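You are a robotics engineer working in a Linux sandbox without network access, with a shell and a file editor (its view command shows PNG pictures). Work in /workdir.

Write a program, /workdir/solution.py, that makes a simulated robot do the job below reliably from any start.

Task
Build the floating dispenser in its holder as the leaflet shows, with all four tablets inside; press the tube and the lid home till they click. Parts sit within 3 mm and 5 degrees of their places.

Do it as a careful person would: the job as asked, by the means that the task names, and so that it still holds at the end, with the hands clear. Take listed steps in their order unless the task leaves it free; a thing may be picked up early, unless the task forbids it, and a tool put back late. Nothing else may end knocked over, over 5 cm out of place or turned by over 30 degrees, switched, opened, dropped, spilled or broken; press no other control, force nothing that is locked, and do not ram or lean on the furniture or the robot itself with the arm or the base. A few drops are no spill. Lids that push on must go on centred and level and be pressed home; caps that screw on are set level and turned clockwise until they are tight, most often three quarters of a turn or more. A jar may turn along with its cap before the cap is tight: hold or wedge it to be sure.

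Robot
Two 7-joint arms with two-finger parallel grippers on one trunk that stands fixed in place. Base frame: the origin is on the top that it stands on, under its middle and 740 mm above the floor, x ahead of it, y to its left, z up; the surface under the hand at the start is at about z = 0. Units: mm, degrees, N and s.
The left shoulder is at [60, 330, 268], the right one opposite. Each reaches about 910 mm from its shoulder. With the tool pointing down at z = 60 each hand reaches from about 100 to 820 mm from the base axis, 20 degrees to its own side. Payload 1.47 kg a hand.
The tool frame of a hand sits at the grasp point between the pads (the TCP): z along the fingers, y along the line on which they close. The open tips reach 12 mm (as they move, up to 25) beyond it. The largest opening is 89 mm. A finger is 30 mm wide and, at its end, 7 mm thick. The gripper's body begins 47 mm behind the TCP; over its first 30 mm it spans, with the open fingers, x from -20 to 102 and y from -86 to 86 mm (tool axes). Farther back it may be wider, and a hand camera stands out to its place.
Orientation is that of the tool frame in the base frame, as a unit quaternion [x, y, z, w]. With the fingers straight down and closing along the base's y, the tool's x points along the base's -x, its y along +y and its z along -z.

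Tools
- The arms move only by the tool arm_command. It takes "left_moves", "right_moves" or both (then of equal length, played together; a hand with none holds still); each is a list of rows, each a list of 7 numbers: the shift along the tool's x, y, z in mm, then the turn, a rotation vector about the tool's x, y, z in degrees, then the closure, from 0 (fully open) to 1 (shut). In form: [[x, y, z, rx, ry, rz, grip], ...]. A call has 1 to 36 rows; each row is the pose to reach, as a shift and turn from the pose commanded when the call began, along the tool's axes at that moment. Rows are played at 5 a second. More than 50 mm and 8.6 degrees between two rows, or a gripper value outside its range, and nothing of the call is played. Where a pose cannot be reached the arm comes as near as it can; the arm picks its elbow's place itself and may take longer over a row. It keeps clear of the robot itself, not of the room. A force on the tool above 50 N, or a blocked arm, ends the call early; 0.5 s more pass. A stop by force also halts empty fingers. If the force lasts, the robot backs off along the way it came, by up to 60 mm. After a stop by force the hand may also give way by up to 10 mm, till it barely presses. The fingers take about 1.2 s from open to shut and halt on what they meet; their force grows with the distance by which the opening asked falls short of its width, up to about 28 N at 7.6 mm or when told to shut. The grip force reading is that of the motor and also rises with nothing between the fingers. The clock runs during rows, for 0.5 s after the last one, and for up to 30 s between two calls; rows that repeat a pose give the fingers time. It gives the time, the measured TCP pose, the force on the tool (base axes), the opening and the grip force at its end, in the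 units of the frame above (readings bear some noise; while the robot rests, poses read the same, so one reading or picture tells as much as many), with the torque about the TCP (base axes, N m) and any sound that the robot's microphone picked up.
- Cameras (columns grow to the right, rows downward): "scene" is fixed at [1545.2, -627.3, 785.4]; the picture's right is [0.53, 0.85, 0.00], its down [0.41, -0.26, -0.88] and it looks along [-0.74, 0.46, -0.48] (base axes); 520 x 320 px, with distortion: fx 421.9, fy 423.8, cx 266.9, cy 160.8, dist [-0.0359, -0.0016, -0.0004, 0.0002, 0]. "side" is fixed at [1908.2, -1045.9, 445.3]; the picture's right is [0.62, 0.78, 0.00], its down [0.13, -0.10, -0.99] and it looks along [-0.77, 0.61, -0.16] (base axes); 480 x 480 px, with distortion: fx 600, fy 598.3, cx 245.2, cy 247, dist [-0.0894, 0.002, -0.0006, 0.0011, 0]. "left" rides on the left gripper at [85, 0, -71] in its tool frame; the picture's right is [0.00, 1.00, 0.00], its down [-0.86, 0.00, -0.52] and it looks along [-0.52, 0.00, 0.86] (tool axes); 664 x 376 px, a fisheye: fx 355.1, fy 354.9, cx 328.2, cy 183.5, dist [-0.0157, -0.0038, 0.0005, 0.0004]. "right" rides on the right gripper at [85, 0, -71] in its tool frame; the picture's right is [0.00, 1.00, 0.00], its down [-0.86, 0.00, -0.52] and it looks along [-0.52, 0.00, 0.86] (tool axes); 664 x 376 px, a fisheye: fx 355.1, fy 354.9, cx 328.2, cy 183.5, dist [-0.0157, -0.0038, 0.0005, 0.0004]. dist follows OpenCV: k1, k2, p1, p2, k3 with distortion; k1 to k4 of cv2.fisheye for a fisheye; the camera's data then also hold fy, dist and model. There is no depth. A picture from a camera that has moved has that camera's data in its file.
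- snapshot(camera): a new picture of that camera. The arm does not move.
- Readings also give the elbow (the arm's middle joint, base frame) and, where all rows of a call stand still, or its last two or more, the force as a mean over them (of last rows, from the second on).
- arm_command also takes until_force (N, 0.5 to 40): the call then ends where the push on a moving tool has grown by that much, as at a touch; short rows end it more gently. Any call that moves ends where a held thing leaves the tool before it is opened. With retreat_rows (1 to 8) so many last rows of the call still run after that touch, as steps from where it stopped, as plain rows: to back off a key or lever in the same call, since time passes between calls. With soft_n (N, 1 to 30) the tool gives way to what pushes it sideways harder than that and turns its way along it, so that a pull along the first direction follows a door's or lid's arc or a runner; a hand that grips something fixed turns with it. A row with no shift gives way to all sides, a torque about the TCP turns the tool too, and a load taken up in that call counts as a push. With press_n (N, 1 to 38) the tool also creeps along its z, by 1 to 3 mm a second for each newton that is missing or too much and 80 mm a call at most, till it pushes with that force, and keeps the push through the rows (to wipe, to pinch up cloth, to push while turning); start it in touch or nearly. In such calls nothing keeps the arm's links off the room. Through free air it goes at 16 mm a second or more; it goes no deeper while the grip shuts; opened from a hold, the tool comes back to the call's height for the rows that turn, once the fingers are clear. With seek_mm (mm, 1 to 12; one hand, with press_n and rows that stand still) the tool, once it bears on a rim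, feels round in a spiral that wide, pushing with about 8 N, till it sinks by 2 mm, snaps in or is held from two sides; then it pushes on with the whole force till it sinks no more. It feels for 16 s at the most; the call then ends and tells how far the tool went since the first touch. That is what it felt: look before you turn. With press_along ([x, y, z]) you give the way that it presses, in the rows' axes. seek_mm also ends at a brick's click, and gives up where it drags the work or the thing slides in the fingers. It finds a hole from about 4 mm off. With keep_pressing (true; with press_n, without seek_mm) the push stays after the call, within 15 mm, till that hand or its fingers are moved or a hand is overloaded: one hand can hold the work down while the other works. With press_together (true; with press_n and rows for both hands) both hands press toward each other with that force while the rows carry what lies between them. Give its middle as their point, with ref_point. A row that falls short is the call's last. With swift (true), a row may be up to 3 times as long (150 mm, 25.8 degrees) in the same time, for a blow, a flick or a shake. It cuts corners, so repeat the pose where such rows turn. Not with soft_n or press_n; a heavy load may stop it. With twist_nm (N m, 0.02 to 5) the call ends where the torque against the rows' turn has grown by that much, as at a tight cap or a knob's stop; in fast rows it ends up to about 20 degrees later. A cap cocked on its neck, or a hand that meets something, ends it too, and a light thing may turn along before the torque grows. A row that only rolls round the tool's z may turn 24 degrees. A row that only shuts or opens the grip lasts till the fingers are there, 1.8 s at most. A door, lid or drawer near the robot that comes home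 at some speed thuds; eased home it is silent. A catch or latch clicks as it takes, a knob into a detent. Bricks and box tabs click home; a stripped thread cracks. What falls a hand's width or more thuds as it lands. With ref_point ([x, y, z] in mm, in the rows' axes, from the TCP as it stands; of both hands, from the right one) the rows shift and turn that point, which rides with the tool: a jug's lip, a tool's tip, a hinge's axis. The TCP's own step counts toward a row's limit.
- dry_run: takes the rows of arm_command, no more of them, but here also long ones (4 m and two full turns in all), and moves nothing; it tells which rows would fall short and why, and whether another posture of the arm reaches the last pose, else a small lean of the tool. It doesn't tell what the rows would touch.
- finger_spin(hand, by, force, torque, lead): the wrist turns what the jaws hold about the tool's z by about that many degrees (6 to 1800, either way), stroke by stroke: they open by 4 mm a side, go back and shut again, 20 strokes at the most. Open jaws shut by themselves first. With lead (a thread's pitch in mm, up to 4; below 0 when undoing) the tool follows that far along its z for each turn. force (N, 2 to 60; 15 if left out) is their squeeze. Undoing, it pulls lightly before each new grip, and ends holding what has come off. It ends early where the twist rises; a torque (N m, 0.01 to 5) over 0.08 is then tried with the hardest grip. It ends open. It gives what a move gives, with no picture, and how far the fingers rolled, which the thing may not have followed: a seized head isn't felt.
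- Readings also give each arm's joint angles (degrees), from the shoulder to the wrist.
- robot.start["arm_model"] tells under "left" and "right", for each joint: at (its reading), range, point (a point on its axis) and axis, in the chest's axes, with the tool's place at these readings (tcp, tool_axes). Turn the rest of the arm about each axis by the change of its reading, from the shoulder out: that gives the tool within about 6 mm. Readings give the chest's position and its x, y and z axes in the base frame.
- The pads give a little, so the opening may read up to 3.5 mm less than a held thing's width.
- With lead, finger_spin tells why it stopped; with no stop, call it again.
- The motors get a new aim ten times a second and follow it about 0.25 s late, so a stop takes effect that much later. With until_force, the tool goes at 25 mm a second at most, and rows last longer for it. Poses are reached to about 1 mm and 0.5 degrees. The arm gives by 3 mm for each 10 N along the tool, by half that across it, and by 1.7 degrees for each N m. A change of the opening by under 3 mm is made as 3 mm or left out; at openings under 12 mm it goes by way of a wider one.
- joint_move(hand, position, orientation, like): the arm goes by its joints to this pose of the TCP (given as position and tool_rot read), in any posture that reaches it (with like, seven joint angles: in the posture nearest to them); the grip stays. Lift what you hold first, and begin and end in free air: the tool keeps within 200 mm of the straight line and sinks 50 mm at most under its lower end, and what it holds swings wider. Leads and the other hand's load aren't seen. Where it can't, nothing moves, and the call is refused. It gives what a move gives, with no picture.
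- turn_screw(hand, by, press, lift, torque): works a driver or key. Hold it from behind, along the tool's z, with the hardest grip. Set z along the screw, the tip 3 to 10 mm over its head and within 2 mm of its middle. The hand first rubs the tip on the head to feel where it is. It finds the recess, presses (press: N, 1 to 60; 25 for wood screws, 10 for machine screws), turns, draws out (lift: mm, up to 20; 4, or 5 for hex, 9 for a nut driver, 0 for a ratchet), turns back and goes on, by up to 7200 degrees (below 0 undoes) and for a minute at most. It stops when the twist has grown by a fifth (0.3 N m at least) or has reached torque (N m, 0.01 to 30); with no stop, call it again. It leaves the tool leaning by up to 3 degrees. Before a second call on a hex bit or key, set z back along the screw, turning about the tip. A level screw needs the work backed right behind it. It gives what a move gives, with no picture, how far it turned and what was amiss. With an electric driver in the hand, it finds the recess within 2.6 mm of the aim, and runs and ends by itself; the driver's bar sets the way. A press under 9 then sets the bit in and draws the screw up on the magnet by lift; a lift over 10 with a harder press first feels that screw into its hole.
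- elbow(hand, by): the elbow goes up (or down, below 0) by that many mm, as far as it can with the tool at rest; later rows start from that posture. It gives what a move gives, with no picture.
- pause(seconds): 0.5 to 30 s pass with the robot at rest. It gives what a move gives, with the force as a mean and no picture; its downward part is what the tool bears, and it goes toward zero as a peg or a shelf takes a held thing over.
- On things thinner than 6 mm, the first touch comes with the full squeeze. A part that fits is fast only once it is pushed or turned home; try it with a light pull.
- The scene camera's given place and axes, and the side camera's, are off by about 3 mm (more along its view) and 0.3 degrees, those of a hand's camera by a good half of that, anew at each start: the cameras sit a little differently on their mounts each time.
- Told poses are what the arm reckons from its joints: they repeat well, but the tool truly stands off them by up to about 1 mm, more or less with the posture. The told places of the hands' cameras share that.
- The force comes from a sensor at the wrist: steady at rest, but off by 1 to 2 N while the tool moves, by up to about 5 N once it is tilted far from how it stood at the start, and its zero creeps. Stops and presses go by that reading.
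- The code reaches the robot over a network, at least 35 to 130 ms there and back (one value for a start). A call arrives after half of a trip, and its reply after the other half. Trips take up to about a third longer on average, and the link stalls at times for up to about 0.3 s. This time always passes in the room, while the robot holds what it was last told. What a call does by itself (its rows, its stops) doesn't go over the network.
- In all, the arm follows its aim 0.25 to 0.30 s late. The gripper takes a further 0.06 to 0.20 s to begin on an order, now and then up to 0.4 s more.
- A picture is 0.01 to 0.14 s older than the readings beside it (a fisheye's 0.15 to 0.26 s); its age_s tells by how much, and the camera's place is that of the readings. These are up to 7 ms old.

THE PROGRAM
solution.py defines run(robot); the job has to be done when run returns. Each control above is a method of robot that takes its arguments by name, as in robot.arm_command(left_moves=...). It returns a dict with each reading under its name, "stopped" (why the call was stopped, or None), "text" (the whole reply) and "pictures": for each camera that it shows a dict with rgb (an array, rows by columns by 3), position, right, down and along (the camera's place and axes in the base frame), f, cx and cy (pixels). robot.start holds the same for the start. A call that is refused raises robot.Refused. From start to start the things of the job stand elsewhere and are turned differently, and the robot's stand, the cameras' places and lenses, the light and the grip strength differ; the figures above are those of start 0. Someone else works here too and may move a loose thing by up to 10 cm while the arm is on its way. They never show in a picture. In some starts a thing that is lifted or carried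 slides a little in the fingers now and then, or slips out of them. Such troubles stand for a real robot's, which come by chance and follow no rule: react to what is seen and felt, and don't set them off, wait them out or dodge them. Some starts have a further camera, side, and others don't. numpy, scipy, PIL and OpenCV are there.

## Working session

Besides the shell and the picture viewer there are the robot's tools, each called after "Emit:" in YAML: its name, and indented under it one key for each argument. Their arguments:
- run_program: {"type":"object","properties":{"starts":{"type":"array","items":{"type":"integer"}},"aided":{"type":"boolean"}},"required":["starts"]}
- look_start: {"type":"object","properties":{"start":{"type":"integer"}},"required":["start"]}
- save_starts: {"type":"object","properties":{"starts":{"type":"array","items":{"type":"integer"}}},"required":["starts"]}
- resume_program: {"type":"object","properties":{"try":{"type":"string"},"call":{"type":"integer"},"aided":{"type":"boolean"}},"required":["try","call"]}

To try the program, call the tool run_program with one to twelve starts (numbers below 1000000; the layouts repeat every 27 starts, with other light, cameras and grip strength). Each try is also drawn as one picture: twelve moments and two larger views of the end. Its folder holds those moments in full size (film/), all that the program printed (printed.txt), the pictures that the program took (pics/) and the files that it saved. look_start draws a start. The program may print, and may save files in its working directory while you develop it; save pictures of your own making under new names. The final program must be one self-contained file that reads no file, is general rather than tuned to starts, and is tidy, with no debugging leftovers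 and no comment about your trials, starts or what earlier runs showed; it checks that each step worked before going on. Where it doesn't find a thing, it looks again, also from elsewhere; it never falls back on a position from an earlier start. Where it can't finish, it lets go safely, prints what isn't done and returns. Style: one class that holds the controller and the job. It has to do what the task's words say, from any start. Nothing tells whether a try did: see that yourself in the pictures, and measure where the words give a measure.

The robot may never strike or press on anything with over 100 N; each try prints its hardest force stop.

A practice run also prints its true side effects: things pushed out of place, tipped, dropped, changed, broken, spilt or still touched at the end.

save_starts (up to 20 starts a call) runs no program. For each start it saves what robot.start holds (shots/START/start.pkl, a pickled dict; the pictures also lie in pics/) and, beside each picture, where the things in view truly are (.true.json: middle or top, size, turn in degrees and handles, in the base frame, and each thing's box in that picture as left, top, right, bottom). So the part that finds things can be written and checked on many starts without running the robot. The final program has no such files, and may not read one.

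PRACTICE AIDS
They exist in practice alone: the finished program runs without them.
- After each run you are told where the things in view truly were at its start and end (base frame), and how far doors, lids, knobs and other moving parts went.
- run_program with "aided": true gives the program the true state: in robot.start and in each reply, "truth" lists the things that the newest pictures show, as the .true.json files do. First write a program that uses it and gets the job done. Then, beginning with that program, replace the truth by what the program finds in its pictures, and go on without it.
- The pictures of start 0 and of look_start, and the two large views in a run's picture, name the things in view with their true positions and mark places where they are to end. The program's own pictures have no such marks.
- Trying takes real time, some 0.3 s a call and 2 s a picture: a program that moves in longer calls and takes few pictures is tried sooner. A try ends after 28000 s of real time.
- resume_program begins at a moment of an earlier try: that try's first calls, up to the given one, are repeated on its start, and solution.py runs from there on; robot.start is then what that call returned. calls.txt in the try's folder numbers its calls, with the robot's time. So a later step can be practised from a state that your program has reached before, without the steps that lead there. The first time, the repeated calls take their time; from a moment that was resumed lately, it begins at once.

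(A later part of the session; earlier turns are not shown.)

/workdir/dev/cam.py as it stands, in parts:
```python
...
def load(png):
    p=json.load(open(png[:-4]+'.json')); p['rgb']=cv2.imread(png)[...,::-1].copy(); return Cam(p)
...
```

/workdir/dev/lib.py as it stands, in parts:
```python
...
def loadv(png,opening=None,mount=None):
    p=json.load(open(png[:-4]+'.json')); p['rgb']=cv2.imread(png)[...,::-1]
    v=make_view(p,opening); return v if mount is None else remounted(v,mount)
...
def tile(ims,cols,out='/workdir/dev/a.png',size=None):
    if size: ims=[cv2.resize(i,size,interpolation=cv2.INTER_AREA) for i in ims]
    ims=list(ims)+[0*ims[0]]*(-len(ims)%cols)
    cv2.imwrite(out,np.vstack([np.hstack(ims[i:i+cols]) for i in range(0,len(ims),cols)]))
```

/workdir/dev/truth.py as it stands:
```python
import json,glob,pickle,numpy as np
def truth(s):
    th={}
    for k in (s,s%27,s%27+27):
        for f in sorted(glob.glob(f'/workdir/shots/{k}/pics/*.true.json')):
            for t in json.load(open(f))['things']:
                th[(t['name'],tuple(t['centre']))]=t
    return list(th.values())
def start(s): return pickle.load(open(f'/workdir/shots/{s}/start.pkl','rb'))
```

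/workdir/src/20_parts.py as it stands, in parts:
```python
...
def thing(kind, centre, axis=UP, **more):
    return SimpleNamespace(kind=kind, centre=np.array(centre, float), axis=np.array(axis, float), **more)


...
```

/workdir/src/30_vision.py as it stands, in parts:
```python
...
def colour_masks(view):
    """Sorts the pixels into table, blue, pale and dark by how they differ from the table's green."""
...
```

Emit:
run_program:
  starts: [4,8,10,12,13,14,15,16,17,18,19,20]
  aided: true

```text
start 4: the program ran to its end; ended at 12 s after 10 calls; force stops 0; side effects: none; picture: runs/013_start4/film.png
truly, at the start (base frame, mm): flow sleeve middle [168.0, 232.0, 29.0], turned 113.0 degrees; ballast weight middle [214.0, 306.0, 7.0], turned 165.0 degrees; biofilm tablet middle [422.0, 45.0, 8.0], turned 175.0 degrees; biofilm tablet middle [358.0, -103.0, 8.0], turned -154.0 degrees; biofilm tablet middle [166.0, 76.0, 8.0], turned -173.0 degrees; biofilm tablet middle [182.0, -82.0, 8.0], turned 146.0 degrees; float middle [499.0, 364.0, 19.0], turned 169.0 degrees; tablet tube middle [327.0, 270.0, 27.0], turned 166.0 degrees; dispenser lid middle [303.0, 164.0, 9.0], turned 63.0 degrees; leaflet middle [636.0, 25.0, 133.0], turned -94.0 degrees
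truly, at the end (base frame, mm): flow sleeve middle [168.0, 232.0, 29.0], turned 113.0 degrees; ballast weight middle [214.0, 306.0, 7.0], turned 165.0 degrees; biofilm tablet middle [422.0, 45.0, 8.0], turned 175.0 degrees; biofilm tablet middle [358.0, -103.0, 8.0], turned -154.0 degrees; biofilm tablet middle [166.0, 76.0, 8.0], turned -173.0 degrees; biofilm tablet middle [182.0, -82.0, 8.0], turned 146.0 degrees; float middle [499.0, 364.0, 19.0], turned 169.0 degrees; tablet tube middle [327.0, 270.0, 27.0], turned 166.0 degrees; dispenser lid middle [303.0, 164.0, 9.0], turned 63.0 degrees
left 6.7 1.1127684168961132 None

start 8: the program ran to its end; ended at 14 s after 10 calls; force stops 0; side effects: none; picture: runs/013_start8/film.png
truly, at the start (base frame, mm): flow sleeve middle [278.0, 209.0, 29.0], turned -65.0 degrees; ballast weight middle [206.0, 128.0, 7.0], turned 165.0 degrees; biofilm tablet middle [196.0, 208.0, 8.0], turned 28.0 degrees; biofilm tablet middle [467.0, -17.0, 8.0], turned -26.0 degrees; biofilm tablet middle [443.0, 50.0, 8.0], turned -128.0 degrees; biofilm tablet middle [381.0, -183.0, 8.0], turned 157.0 degrees; float middle [231.0, 375.0, 19.0], turned 173.0 degrees; tablet tube middle [170.0, -56.0, 27.0], turned -146.0 degrees; dispenser lid middle [369.0, 203.0, 9.0], turned 17.0 degrees; leaflet middle [639.0, 16.0, 133.0], turned -87.0 degrees
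truly, at the end (base frame, mm): flow sleeve middle [278.0, 209.0, 29.0], turned -65.0 degrees; ballast weight middle [206.0, 128.0, 7.0], turned 165.0 degrees; biofilm tablet middle [196.0, 208.0, 8.0], turned 28.0 degrees; biofilm tablet middle [467.0, -17.0, 8.0], turned -26.0 degrees; biofilm tablet middle [443.0, 50.0, 8.0], turned -128.0 degrees; biofilm tablet middle [381.0, -183.0, 8.0], turned 157.0 degrees; float middle [231.0, 375.0, 19.0], turned 173.0 degrees; tablet tube middle [170.0, -56.0, 27.0], turned -146.0 degrees; dispenser lid middle [369.0, 203.0, 9.0], turned 17.0 degrees
left 6.7 0.7091646996659371 None

start 10: the program ran to its end; ended at 13 s after 10 calls; force stops 0; side effects: none; picture: runs/013_start10/film.png
truly, at the start (base frame, mm): flow sleeve middle [147.0, -41.0, 29.0], turned -59.0 degrees; ballast weight middle [103.0, 84.0, 7.0], turned -117.0 degrees; biofilm tablet middle [217.0, -488.0, 8.0], turned -78.0 degrees; biofilm tablet middle [401.0, -103.0, 8.0], turned -48.0 degrees; biofilm tablet middle [390.0, -265.0, 8.0], turned -108.0 degrees; biofilm tablet middle [147.0, -153.0, 8.0], turned 71.0 degrees; float middle [277.0, 211.0, 19.0], turned -28.0 degrees; tablet tube middle [273.0, 23.0, 27.0], turned 25.0 degrees; dispenser lid middle [226.0, -325.0, 9.0], turned -50.0 degrees; leaflet middle [578.0, -346.0, 133.0], turned -88.0 degrees
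truly, at the end (base frame, mm): flow sleeve middle [147.0, -41.0, 29.0], turned -59.0 degrees; ballast weight middle [103.0, 84.0, 7.0], turned -117.0 degrees; biofilm tablet middle [217.0, -488.0, 8.0], turned -78.0 degrees; biofilm tablet middle [401.0, -103.0, 8.0], turned -48.0 degrees; biofilm tablet middle [390.0, -265.0, 8.0], turned -108.0 degrees; biofilm tablet middle [147.0, -153.0, 8.0], turned 71.0 degrees; float middle [277.0, 211.0, 19.0], turned -28.0 degrees; tablet tube middle [273.0, 23.0, 27.0], turned 25.0 degrees; dispenser lid middle [226.0, -325.0, 9.0], turned -50.0 degrees
right 6.7 0.5014597709809188 None

start 12: the program ran to its end; ended at 7 s after 10 calls; force stops 0; side effects: none; picture: runs/013_start12/film.png
truly, at the start (base frame, mm): flow sleeve middle [342.0, 45.0, 29.0], turned -164.0 degrees; ballast weight middle [234.0, -69.0, 7.0], turned 133.0 degrees; biofilm tablet middle [322.0, -257.0, 8.0], turned 59.0 degrees; biofilm tablet middle [398.0, -269.0, 8.0], turned 3.0 degrees; biofilm tablet middle [447.0, -11.0, 8.0], turned -130.0 degrees; biofilm tablet middle [458.0, -97.0, 8.0], turned 164.0 degrees; float middle [263.0, 242.0, 19.0], turned 0.0 degrees; tablet tube middle [502.0, 120.0, 27.0], turned 179.0 degrees; dispenser lid middle [157.0, -130.0, 9.0], turned -132.0 degrees; leaflet middle [600.0, -334.0, 133.0], turned -91.0 degrees
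truly, at the end (base frame, mm): flow sleeve middle [342.0, 45.0, 29.0], turned -164.0 degrees; ballast weight middle [234.0, -69.0, 7.0], turned 133.0 degrees; biofilm tablet middle [322.0, -257.0, 8.0], turned 59.0 degrees; biofilm tablet middle [398.0, -269.0, 8.0], turned 3.0 degrees; biofilm tablet middle [447.0, -11.0, 8.0], turned -130.0 degrees; biofilm tablet middle [458.0, -97.0, 8.0], turned 164.0 degrees; float middle [263.0, 242.0, 19.0], turned 0.0 degrees; tablet tube middle [502.0, 120.0, 27.0], turned 179.0 degrees; dispenser lid middle [157.0, -130.0, 9.0], turned -132.0 degrees

start 13: the program ran to its end; ended at 7 s after 10 calls; force stops 0; side effects: none; picture: runs/013_start13/film.png
truly, at the start (base frame, mm): flow sleeve middle [152.0, 155.0, 29.0], turned -93.0 degrees; ballast weight middle [385.0, -31.0, 7.0], turned 176.0 degrees; biofilm tablet middle [288.0, -188.0, 8.0], turned 17.0 degrees; biofilm tablet middle [219.0, -194.0, 8.0], turned 26.0 degrees; biofilm tablet middle [372.0, 129.0, 8.0], turned -101.0 degrees; biofilm tablet middle [379.0, -141.0, 8.0], turned -25.0 degrees; float middle [219.0, 300.0, 19.0], turned 70.0 degrees; tablet tube middle [138.0, -4.0, 27.0], turned 151.0 degrees; dispenser lid middle [135.0, -126.0, 9.0], turned 35.0 degrees; leaflet middle [549.0, -71.0, 133.0], turned -87.0 degrees
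truly, at the end (base frame, mm): flow sleeve middle [152.0, 155.0, 29.0], turned -93.0 degrees; ballast weight middle [385.0, -31.0, 7.0], turned 176.0 degrees; biofilm tablet middle [288.0, -188.0, 8.0], turned 17.0 degrees; biofilm tablet middle [219.0, -194.0, 8.0], turned 26.0 degrees; biofilm tablet middle [372.0, 129.0, 8.0], turned -101.0 degrees; biofilm tablet middle [379.0, -141.0, 8.0], turned -25.0 degrees; float middle [219.0, 300.0, 19.0], turned 70.0 degrees; tablet tube middle [138.0, -4.0, 27.0], turned 151.0 degrees; dispenser lid middle [135.0, -126.0, 9.0], turned 35.0 degrees; leaflet middle [549.0, -71.0, 133.0], turned -87.0 degrees

start 14: the program ran to its end; ended at 12 s after 10 calls; force stops 0; side effects: none; picture: runs/013_start14/film.png
truly, at the start (base frame, mm): flow sleeve middle [142.0, -166.0, 29.0], turned -120.0 degrees; ballast weight middle [227.0, -35.0, 7.0], turned 172.0 degrees; biofilm tablet middle [200.0, -398.0, 8.0], turned -99.0 degrees; biofilm tablet middle [141.0, -4.0, 8.0], turned -53.0 degrees; biofilm tablet middle [388.0, -9.0, 8.0], turned -42.0 degrees; biofilm tablet middle [343.0, -197.0, 8.0], turned 73.0 degrees; float middle [377.0, 138.0, 19.0], turned -148.0 degrees; tablet tube middle [174.0, 136.0, 27.0], turned 154.0 degrees; dispenser lid middle [461.0, -88.0, 9.0], turned 157.0 degrees; leaflet middle [665.0, -91.0, 133.0], turned -91.0 degrees
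truly, at the end (base frame, mm): flow sleeve middle [142.0, -166.0, 29.0], turned -120.0 degrees; ballast weight middle [227.0, -35.0, 7.0], turned 172.0 degrees; biofilm tablet middle [200.0, -398.0, 8.0], turned -99.0 degrees; biofilm tablet middle [141.0, -4.0, 8.0], turned -53.0 degrees; biofilm tablet middle [388.0, -9.0, 8.0], turned -42.0 degrees; biofilm tablet middle [343.0, -197.0, 8.0], turned 73.0 degrees; float middle [377.0, 138.0, 19.0], turned -148.0 degrees; tablet tube middle [174.0, 136.0, 27.0], turned 154.0 degrees; dispenser lid middle [461.0, -88.0, 9.0], turned 157.0 degrees
right 6.9 0.5287505671381751 None

start 15: the program ran to its end; ended at 8 s after 10 calls; force stops 0; side effects: none; picture: runs/013_start15/film.png
truly, at the start (base frame, mm): flow sleeve middle [263.0, 210.0, 29.0], turned -22.0 degrees; ballast weight middle [145.0, -123.0, 7.0], turned -68.0 degrees; biofilm tablet middle [383.0, -180.0, 8.0], turned -99.0 degrees; biofilm tablet middle [324.0, 94.0, 8.0], turned 16.0 degrees; biofilm tablet middle [378.0, -315.0, 8.0], turned -155.0 degrees; biofilm tablet middle [289.0, -286.0, 8.0], turned -59.0 degrees; float middle [511.0, 276.0, 19.0], turned -70.0 degrees; tablet tube middle [402.0, 22.0, 27.0], turned 96.0 degrees; dispenser lid middle [139.0, -211.0, 9.0], turned -162.0 degrees; leaflet middle [656.0, -89.0, 133.0], turned -87.0 degrees
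truly, at the end (base frame, mm): flow sleeve middle [263.0, 210.0, 29.0], turned -22.0 degrees; ballast weight middle [145.0, -123.0, 7.0], turned -68.0 degrees; biofilm tablet middle [383.0, -180.0, 8.0], turned -99.0 degrees; biofilm tablet middle [324.0, 94.0, 8.0], turned 16.0 degrees; biofilm tablet middle [378.0, -315.0, 8.0], turned -155.0 degrees; biofilm tablet middle [289.0, -286.0, 8.0], turned -59.0 degrees; float middle [511.0, 276.0, 19.0], turned -70.0 degrees; tablet tube middle [402.0, 22.0, 27.0], turned 96.0 degrees; dispenser lid middle [139.0, -211.0, 9.0], turned -162.0 degrees

start 16: the program ran to its end; ended at 7 s after 10 calls; force stops 0; side effects: none; picture: runs/013_start16/film.png
truly, at the start (base frame, mm): flow sleeve middle [688.0, 121.0, 29.0], turned 178.0 degrees; ballast weight middle [813.0, 43.0, 7.0], turned 165.0 degrees; biofilm tablet middle [336.0, 194.0, 8.0], turned -20.0 degrees; biofilm tablet middle [350.0, -1.0, 8.0], turned 18.0 degrees; biofilm tablet middle [487.0, 77.0, 8.0], turned 127.0 degrees; biofilm tablet middle [482.0, 195.0, 8.0], turned 159.0 degrees; float middle [730.0, -156.0, 19.0], turned -119.0 degrees; tablet tube middle [691.0, 21.0, 27.0], turned -166.0 degrees; dispenser lid middle [437.0, -114.0, 9.0], turned 157.0 degrees; leaflet middle [493.0, -384.0, 133.0], turned -174.0 degrees
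truly, at the end (base frame, mm): flow sleeve middle [688.0, 121.0, 29.0], turned 178.0 degrees; ballast weight middle [813.0, 43.0, 7.0], turned 165.0 degrees; biofilm tablet middle [336.0, 194.0, 8.0], turned -20.0 degrees; biofilm tablet middle [350.0, -1.0, 8.0], turned 18.0 degrees; biofilm tablet middle [487.0, 77.0, 8.0], turned 127.0 degrees; biofilm tablet middle [482.0, 195.0, 8.0], turned 159.0 degrees; float middle [730.0, -156.0, 19.0], turned -119.0 degrees; tablet tube middle [691.0, 21.0, 27.0], turned -166.0 degrees; dispenser lid middle [437.0, -114.0, 9.0], turned 157.0 degrees; leaflet middle [493.0, -384.0, 133.0], turned -174.0 degrees

start 17: the program ran to its end; ended at 7 s after 10 calls; force stops 0; side effects: none; picture: runs/013_start17/film.png
truly, at the start (base frame, mm): flow sleeve middle [629.0, -6.0, 29.0], turned -115.0 degrees; ballast weight middle [493.0, -167.0, 7.0], turned 121.0 degrees; biofilm tablet middle [686.0, -189.0, 8.0], turned -55.0 degrees; biofilm tablet middle [436.0, -81.0, 8.0], turned -7.0 degrees; biofilm tablet middle [549.0, 13.0, 8.0], turned -81.0 degrees; biofilm tablet middle [547.0, 95.0, 8.0], turned 24.0 degrees; float middle [176.0, 24.0, 19.0], turned -22.0 degrees; tablet tube middle [352.0, 141.0, 27.0], turned 56.0 degrees; dispenser lid middle [485.0, 191.0, 9.0], turned -75.0 degrees; leaflet middle [506.0, 366.0, 133.0], turned 7.0 degrees
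truly, at the end (base frame, mm): flow sleeve middle [629.0, -6.0, 29.0], turned -115.0 degrees; ballast weight middle [493.0, -167.0, 7.0], turned 121.0 degrees; biofilm tablet middle [686.0, -189.0, 8.0], turned -55.0 degrees; biofilm tablet middle [436.0, -81.0, 8.0], turned -7.0 degrees; biofilm tablet middle [549.0, 13.0, 8.0], turned -81.0 degrees; biofilm tablet middle [547.0, 95.0, 8.0], turned 24.0 degrees; float middle [176.0, 24.0, 19.0], turned -22.0 degrees; tablet tube middle [352.0, 141.0, 27.0], turned 56.0 degrees; dispenser lid middle [485.0, 191.0, 9.0], turned -75.0 degrees; leaflet middle [506.0, 366.0, 133.0], turned 7.0 degrees

start 18: the program ran to its end; ended at 7 s after 10 calls; force stops 0; side effects: none; picture: runs/013_start18/film.png
truly, at the start (base frame, mm): flow sleeve middle [438.0, -186.0, 29.0], turned 1.0 degrees; ballast weight middle [163.0, -179.0, 7.0], turned 27.0 degrees; biofilm tablet middle [370.0, -127.0, 8.0], turned -63.0 degrees; biofilm tablet middle [276.0, -285.0, 8.0], turned -168.0 degrees; biofilm tablet middle [308.0, -219.0, 8.0], turned 152.0 degrees; biofilm tablet middle [363.0, -331.0, 8.0], turned 180.0 degrees; float middle [321.0, 205.0, 19.0], turned 31.0 degrees; tablet tube middle [122.0, -49.0, 27.0], turned -129.0 degrees; dispenser lid middle [357.0, -12.0, 9.0], turned 77.0 degrees; leaflet middle [593.0, -149.0, 133.0], turned -90.0 degrees
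truly, at the end (base frame, mm): flow sleeve middle [438.0, -186.0, 29.0], turned 1.0 degrees; ballast weight middle [163.0, -179.0, 7.0], turned 27.0 degrees; biofilm tablet middle [370.0, -127.0, 8.0], turned -63.0 degrees; biofilm tablet middle [276.0, -285.0, 8.0], turned -168.0 degrees; biofilm tablet middle [308.0, -219.0, 8.0], turned 152.0 degrees; biofilm tablet middle [363.0, -331.0, 8.0], turned 180.0 degrees; float middle [321.0, 205.0, 19.0], turned 31.0 degrees; tablet tube middle [122.0, -49.0, 27.0], turned -129.0 degrees; dispenser lid middle [357.0, -12.0, 9.0], turned 77.0 degrees; leaflet middle [593.0, -149.0, 133.0], turned -90.0 degrees

start 19: the program ran to its end; ended at 8 s after 10 calls; force stops 0; side effects: none; picture: runs/013_start19/film.png
truly, at the start (base frame, mm): flow sleeve middle [602.0, -115.0, 29.0], turned -101.0 degrees; ballast weight middle [368.0, -92.0, 7.0], turned -141.0 degrees; biofilm tablet middle [478.0, 173.0, 8.0], turned 157.0 degrees; biofilm tablet middle [666.0, -37.0, 8.0], turned -145.0 degrees; biofilm tablet middle [726.0, -180.0, 8.0], turned -49.0 degrees; biofilm tablet middle [602.0, -44.0, 8.0], turned 178.0 degrees; float middle [202.0, -63.0, 19.0], turned 35.0 degrees; tablet tube middle [283.0, 110.0, 27.0], turned 85.0 degrees; dispenser lid middle [603.0, 160.0, 9.0], turned -90.0 degrees
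truly, at the end (base frame, mm): flow sleeve middle [602.0, -115.0, 29.0], turned -101.0 degrees; ballast weight middle [368.0, -92.0, 7.0], turned -141.0 degrees; biofilm tablet middle [478.0, 173.0, 8.0], turned 157.0 degrees; biofilm tablet middle [666.0, -37.0, 8.0], turned -145.0 degrees; biofilm tablet middle [726.0, -180.0, 8.0], turned -49.0 degrees; biofilm tablet middle [602.0, -44.0, 8.0], turned 178.0 degrees; float middle [202.0, -63.0, 19.0], turned 35.0 degrees; tablet tube middle [283.0, 110.0, 27.0], turned 85.0 degrees; dispenser lid middle [603.0, 160.0, 9.0], turned -90.0 degrees

start 20: the program ran to its end; ended at 7 s after 10 calls; force stops 0; side effects: none; picture: runs/013_start20/film.png
truly, at the start (base frame, mm): flow sleeve middle [720.0, 122.0, 29.0], turned -130.0 degrees; ballast weight middle [624.0, -202.0, 7.0], turned 125.0 degrees; biofilm tablet middle [435.0, -203.0, 8.0], turned -99.0 degrees; biofilm tablet middle [313.0, -36.0, 8.0], turned -7.0 degrees; biofilm tablet middle [205.0, 34.0, 8.0], turned 73.0 degrees; biofilm tablet middle [212.0, 190.0, 8.0], turned -82.0 degrees; float middle [674.0, -63.0, 19.0], turned 116.0 degrees; tablet tube middle [505.0, 199.0, 27.0], turned 154.0 degrees; dispenser lid middle [297.0, -133.0, 9.0], turned -131.0 degrees; leaflet middle [475.0, -354.0, 133.0], turned 180.0 degrees
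truly, at the end (base frame, mm): flow sleeve middle [720.0, 122.0, 29.0], turned -130.0 degrees; ballast weight middle [624.0, -202.0, 7.0], turned 125.0 degrees; biofilm tablet middle [435.0, -203.0, 8.0], turned -99.0 degrees; biofilm tablet middle [313.0, -36.0, 8.0], turned -7.0 degrees; biofilm tablet middle [205.0, 34.0, 8.0], turned 73.0 degrees; biofilm tablet middle [212.0, 190.0, 8.0], turned -82.0 degrees; float middle [674.0, -63.0, 19.0], turned 116.0 degrees; tablet tube middle [505.0, 199.0, 27.0], turned 154.0 degrees; dispenser lid middle [297.0, -133.0, 9.0], turned -131.0 degrees; leaflet middle [475.0, -354.0, 133.0], turned 180.0 degrees
```

Emit:
run_program:
  starts: [21,22,23,24,25,26,27]
  aided: true

```text
start 21: the program ran to its end; ended at 8 s after 10 calls; force stops 0; side effects: none; picture: runs/014_start21/film.png
truly, at the start (base frame, mm): flow sleeve middle [255.0, 309.0, 29.0], turned 168.0 degrees; ballast weight middle [464.0, 62.0, 7.0], turned -160.0 degrees; biofilm tablet middle [447.0, -51.0, 8.0], turned 35.0 degrees; biofilm tablet middle [159.0, -43.0, 8.0], turned 28.0 degrees; biofilm tablet middle [472.0, -236.0, 8.0], turned -105.0 degrees; biofilm tablet middle [309.0, -138.0, 8.0], turned -59.0 degrees; float middle [470.0, 305.0, 19.0], turned 138.0 degrees; tablet tube middle [175.0, -218.0, 27.0], turned -141.0 degrees; dispenser lid middle [395.0, -173.0, 9.0], turned -176.0 degrees; leaflet middle [669.0, -172.0, 133.0], turned -85.0 degrees
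truly, at the end (base frame, mm): flow sleeve middle [255.0, 309.0, 29.0], turned 168.0 degrees; ballast weight middle [464.0, 62.0, 7.0], turned -160.0 degrees; biofilm tablet middle [447.0, -51.0, 8.0], turned 35.0 degrees; biofilm tablet middle [159.0, -43.0, 8.0], turned 28.0 degrees; biofilm tablet middle [472.0, -236.0, 8.0], turned -105.0 degrees; biofilm tablet middle [309.0, -138.0, 8.0], turned -59.0 degrees; float middle [470.0, 305.0, 19.0], turned 138.0 degrees; tablet tube middle [175.0, -218.0, 27.0], turned -141.0 degrees; dispenser lid middle [395.0, -173.0, 9.0], turned -176.0 degrees

start 22: the program ran to its end; ended at 13 s after 10 calls; force stops 0; side effects: none; picture: runs/014_start22/film.png
truly, at the start (base frame, mm): flow sleeve middle [504.0, -298.0, 29.0], turned 120.0 degrees; ballast weight middle [272.0, -200.0, 7.0], turned 133.0 degrees; biofilm tablet middle [334.0, -71.0, 8.0], turned -115.0 degrees; biofilm tablet middle [482.0, -57.0, 8.0], turned -74.0 degrees; biofilm tablet middle [548.0, -157.0, 8.0], turned 165.0 degrees; biofilm tablet middle [642.0, -244.0, 8.0], turned -32.0 degrees; float middle [191.0, 208.0, 19.0], turned 11.0 degrees; tablet tube middle [192.0, -78.0, 27.0], turned 59.0 degrees; dispenser lid middle [462.0, -440.0, 9.0], turned 1.0 degrees; leaflet middle [682.0, 12.0, 133.0], turned -55.0 degrees
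truly, at the end (base frame, mm): flow sleeve middle [504.0, -298.0, 29.0], turned 120.0 degrees; ballast weight middle [272.0, -200.0, 7.0], turned 133.0 degrees; biofilm tablet middle [334.0, -71.0, 8.0], turned -115.0 degrees; biofilm tablet middle [482.0, -57.0, 8.0], turned -74.0 degrees; biofilm tablet middle [548.0, -157.0, 8.0], turned 165.0 degrees; biofilm tablet middle [642.0, -244.0, 8.0], turned -32.0 degrees; float middle [191.0, 208.0, 19.0], turned 11.0 degrees; tablet tube middle [192.0, -78.0, 27.0], turned 59.0 degrees; dispenser lid middle [462.0, -440.0, 9.0], turned 1.0 degrees
right 6.7 1.7007369747449808 None

start 23: the program ran to its end; ended at 12 s after 10 calls; force stops 0; side effects: none; picture: runs/014_start23/film.png
truly, at the start (base frame, mm): flow sleeve middle [165.0, 233.0, 29.0], turned 49.0 degrees; ballast weight middle [371.0, 218.0, 7.0], turned -26.0 degrees; biofilm tablet middle [232.0, 16.0, 8.0], turned -107.0 degrees; biofilm tablet middle [300.0, -269.0, 8.0], turned 22.0 degrees; biofilm tablet middle [244.0, 150.0, 8.0], turned -152.0 degrees; biofilm tablet middle [366.0, -199.0, 8.0], turned 47.0 degrees; float middle [437.0, 383.0, 19.0], turned -152.0 degrees; tablet tube middle [259.0, 359.0, 27.0], turned -70.0 degrees; dispenser lid middle [464.0, -211.0, 9.0], turned 30.0 degrees; leaflet middle [688.0, -66.0, 133.0], turned -86.0 degrees
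truly, at the end (base frame, mm): flow sleeve middle [165.0, 233.0, 29.0], turned 49.0 degrees; ballast weight middle [371.0, 218.0, 7.0], turned -26.0 degrees; biofilm tablet middle [232.0, 16.0, 8.0], turned -107.0 degrees; biofilm tablet middle [300.0, -269.0, 8.0], turned 22.0 degrees; biofilm tablet middle [244.0, 150.0, 8.0], turned -152.0 degrees; biofilm tablet middle [366.0, -199.0, 8.0], turned 47.0 degrees; float middle [437.0, 383.0, 19.0], turned -152.0 degrees; tablet tube middle [259.0, 359.0, 27.0], turned -70.0 degrees; dispenser lid middle [464.0, -211.0, 9.0], turned 30.0 degrees
left 6.8 1.815391558769278 None

start 24: the program ran to its end; ended at 7 s after 10 calls; force stops 0; side effects: none; picture: runs/014_start24/film.png
truly, at the start (base frame, mm): flow sleeve middle [146.0, 19.0, 29.0], turned 10.0 degrees; ballast weight middle [248.0, 233.0, 7.0], turned 151.0 degrees; biofilm tablet middle [353.0, 60.0, 8.0], turned -127.0 degrees; biofilm tablet middle [510.0, -236.0, 8.0], turned 97.0 degrees; biofilm tablet middle [443.0, -44.0, 8.0], turned -164.0 degrees; biofilm tablet middle [399.0, -337.0, 8.0], turned 62.0 degrees; float middle [403.0, 262.0, 19.0], turned 72.0 degrees; tablet tube middle [447.0, 83.0, 27.0], turned -84.0 degrees; dispenser lid middle [167.0, -152.0, 9.0], turned 38.0 degrees; leaflet middle [679.0, -129.0, 133.0], turned -97.0 degrees
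truly, at the end (base frame, mm): flow sleeve middle [146.0, 19.0, 29.0], turned 10.0 degrees; ballast weight middle [248.0, 233.0, 7.0], turned 151.0 degrees; biofilm tablet middle [353.0, 60.0, 8.0], turned -127.0 degrees; biofilm tablet middle [510.0, -236.0, 8.0], turned 97.0 degrees; biofilm tablet middle [443.0, -44.0, 8.0], turned -164.0 degrees; biofilm tablet middle [399.0, -337.0, 8.0], turned 62.0 degrees; float middle [403.0, 262.0, 19.0], turned 72.0 degrees; tablet tube middle [447.0, 83.0, 27.0], turned -84.0 degrees; dispenser lid middle [167.0, -152.0, 9.0], turned 38.0 degrees

start 25: the program ran to its end; ended at 9 s after 10 calls; force stops 0; side effects: none; picture: runs/014_start25/film.png
truly, at the start (base frame, mm): flow sleeve middle [247.0, 3.0, 29.0], turned 146.0 degrees; ballast weight middle [260.0, 114.0, 7.0], turned -6.0 degrees; biofilm tablet middle [362.0, 4.0, 8.0], turned 10.0 degrees; biofilm tablet middle [163.0, -205.0, 8.0], turned -24.0 degrees; biofilm tablet middle [480.0, -106.0, 8.0], turned -88.0 degrees; biofilm tablet middle [349.0, -348.0, 8.0], turned 29.0 degrees; float middle [455.0, 164.0, 19.0], turned -78.0 degrees; tablet tube middle [443.0, -195.0, 27.0], turned 30.0 degrees; dispenser lid middle [224.0, -373.0, 9.0], turned -133.0 degrees; leaflet middle [686.0, -237.0, 133.0], turned -85.0 degrees
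truly, at the end (base frame, mm): flow sleeve middle [247.0, 3.0, 29.0], turned 146.0 degrees; ballast weight middle [260.0, 114.0, 7.0], turned -6.0 degrees; biofilm tablet middle [362.0, 4.0, 8.0], turned 10.0 degrees; biofilm tablet middle [163.0, -205.0, 8.0], turned -24.0 degrees; biofilm tablet middle [480.0, -106.0, 8.0], turned -88.0 degrees; biofilm tablet middle [349.0, -348.0, 8.0], turned 29.0 degrees; float middle [455.0, 164.0, 19.0], turned -78.0 degrees; tablet tube middle [443.0, -195.0, 27.0], turned 30.0 degrees; dispenser lid middle [224.0, -373.0, 9.0], turned -133.0 degrees

start 26: the program ran to its end; ended at 9 s after 10 calls; force stops 0; side effects: none; picture: runs/014_start26/film.png
truly, at the start (base frame, mm): flow sleeve middle [265.0, -71.0, 29.0], turned -95.0 degrees; ballast weight middle [233.0, 142.0, 7.0], turned -70.0 degrees; biofilm tablet middle [68.0, 128.0, 8.0], turned -41.0 degrees; biofilm tablet middle [324.0, 160.0, 8.0], turned 47.0 degrees; biofilm tablet middle [433.0, 149.0, 8.0], turned -26.0 degrees; biofilm tablet middle [193.0, -213.0, 8.0], turned 104.0 degrees; float middle [531.0, 291.0, 19.0], turned 131.0 degrees; tablet tube middle [146.0, -50.0, 27.0], turned -46.0 degrees; dispenser lid middle [420.0, 34.0, 9.0], turned -138.0 degrees; leaflet middle [601.0, -83.0, 133.0], turned -85.0 degrees
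truly, at the end (base frame, mm): flow sleeve middle [265.0, -71.0, 29.0], turned -95.0 degrees; ballast weight middle [233.0, 142.0, 7.0], turned -70.0 degrees; biofilm tablet middle [68.0, 128.0, 8.0], turned -41.0 degrees; biofilm tablet middle [324.0, 160.0, 8.0], turned 47.0 degrees; biofilm tablet middle [433.0, 149.0, 8.0], turned -26.0 degrees; biofilm tablet middle [193.0, -213.0, 8.0], turned 104.0 degrees; float middle [531.0, 291.0, 19.0], turned 131.0 degrees; tablet tube middle [146.0, -50.0, 27.0], turned -46.0 degrees; dispenser lid middle [420.0, 34.0, 9.0], turned -138.0 degrees

start 27: the program ran to its end; ended at 8 s after 10 calls; force stops 0; side effects: none; picture: runs/014_start27/film.png
truly, at the start (base frame, mm): flow sleeve middle [680.0, -201.0, 29.0], turned -107.0 degrees; ballast weight middle [333.0, -98.0, 7.0], turned -118.0 degrees; biofilm tablet middle [618.0, 93.0, 8.0], turned 31.0 degrees; biofilm tablet middle [737.0, -1.0, 8.0], turned -122.0 degrees; biofilm tablet middle [437.0, -14.0, 8.0], turned 80.0 degrees; biofilm tablet middle [673.0, 22.0, 8.0], turned -109.0 degrees; float middle [327.0, 191.0, 19.0], turned 103.0 degrees; tablet tube middle [497.0, -150.0, 27.0], turned -79.0 degrees; dispenser lid middle [686.0, -118.0, 9.0], turned -25.0 degrees
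truly, at the end (base frame, mm): flow sleeve middle [680.0, -201.0, 29.0], turned -107.0 degrees; ballast weight middle [333.0, -98.0, 7.0], turned -118.0 degrees; biofilm tablet middle [618.0, 93.0, 8.0], turned 31.0 degrees; biofilm tablet middle [737.0, -1.0, 8.0], turned -122.0 degrees; biofilm tablet middle [437.0, -14.0, 8.0], turned 80.0 degrees; biofilm tablet middle [673.0, 22.0, 8.0], turned -109.0 degrees; float middle [327.0, 191.0, 19.0], turned 103.0 degrees; tablet tube middle [497.0, -150.0, 27.0], turned -79.0 degrees; dispenser lid middle [686.0, -118.0, 9.0], turned -25.0 degrees
```

```bash
cd /workdir
cat > dev/sv.py <<'E'
exec(open('/workdir/dev/lib.py').read()); exec(open('/workdir/dev/truth.py').read())
NAMES={'flow sleeve':'sleeve','ballast weight':'ballast','biofilm tablet':'tablet','float':'float','tablet tube':'tube','dispenser lid':'lid','leaflet':'leaflet'}
def survey(s):
    d=sorted(glob.glob(f'/workdir/runs/01[234]_start{s}'))[-1]
    fs=[f for f in sorted(glob.glob(d+'/pics/*.png')) if '/000' not in f]
    return [loadv(f,None if 'scene' in f else 88.7) for f in fs]
def true_things(s):
    T=truth(s)
    for f in glob.glob(f'/workdir/runs/01[34]_start{s}/truth.pkl'): T+=pickle.load(open(f,'rb'))
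    out={}
    for t in T: out[(t['name'],round(t['centre'][0]),round(t['centre'][1]))]=thing(NAMES.get(t['name'],t['name']),t['centre'],yaw=t['yaw'],tilt=t['tilt'])
    return list(out.values())
def mask_image(v):
    m=colour_masks(v); im=np.zeros(v.rgb.shape,np.uint8)
    for k,c in(('table',(0,120,0)),('blue',(255,80,0)),('pale',(255,255,255)),('dark',(90,90,90))): im[m[k]]=c
    return im
def bgr(v,gain=1.2): return np.clip(v.rgb[...,::-1]*gain,0,255).astype(np.uint8)
E
python - <<'E'
exec(open('/workdir/dev/sv.py').read())
ims=[]
for s in (27,13):
    V=survey(s)[:4]; ims+=[bgr(v) for v in V]+[mask_image(v) for v in V]
tile(ims,4,size=(498,282))
print([(s,len(true_things(s))) for s in range(1,28) if len(true_things(s))!=10])
E
```

```text
[(2, 14), (7, 13), (19, 9)]
```

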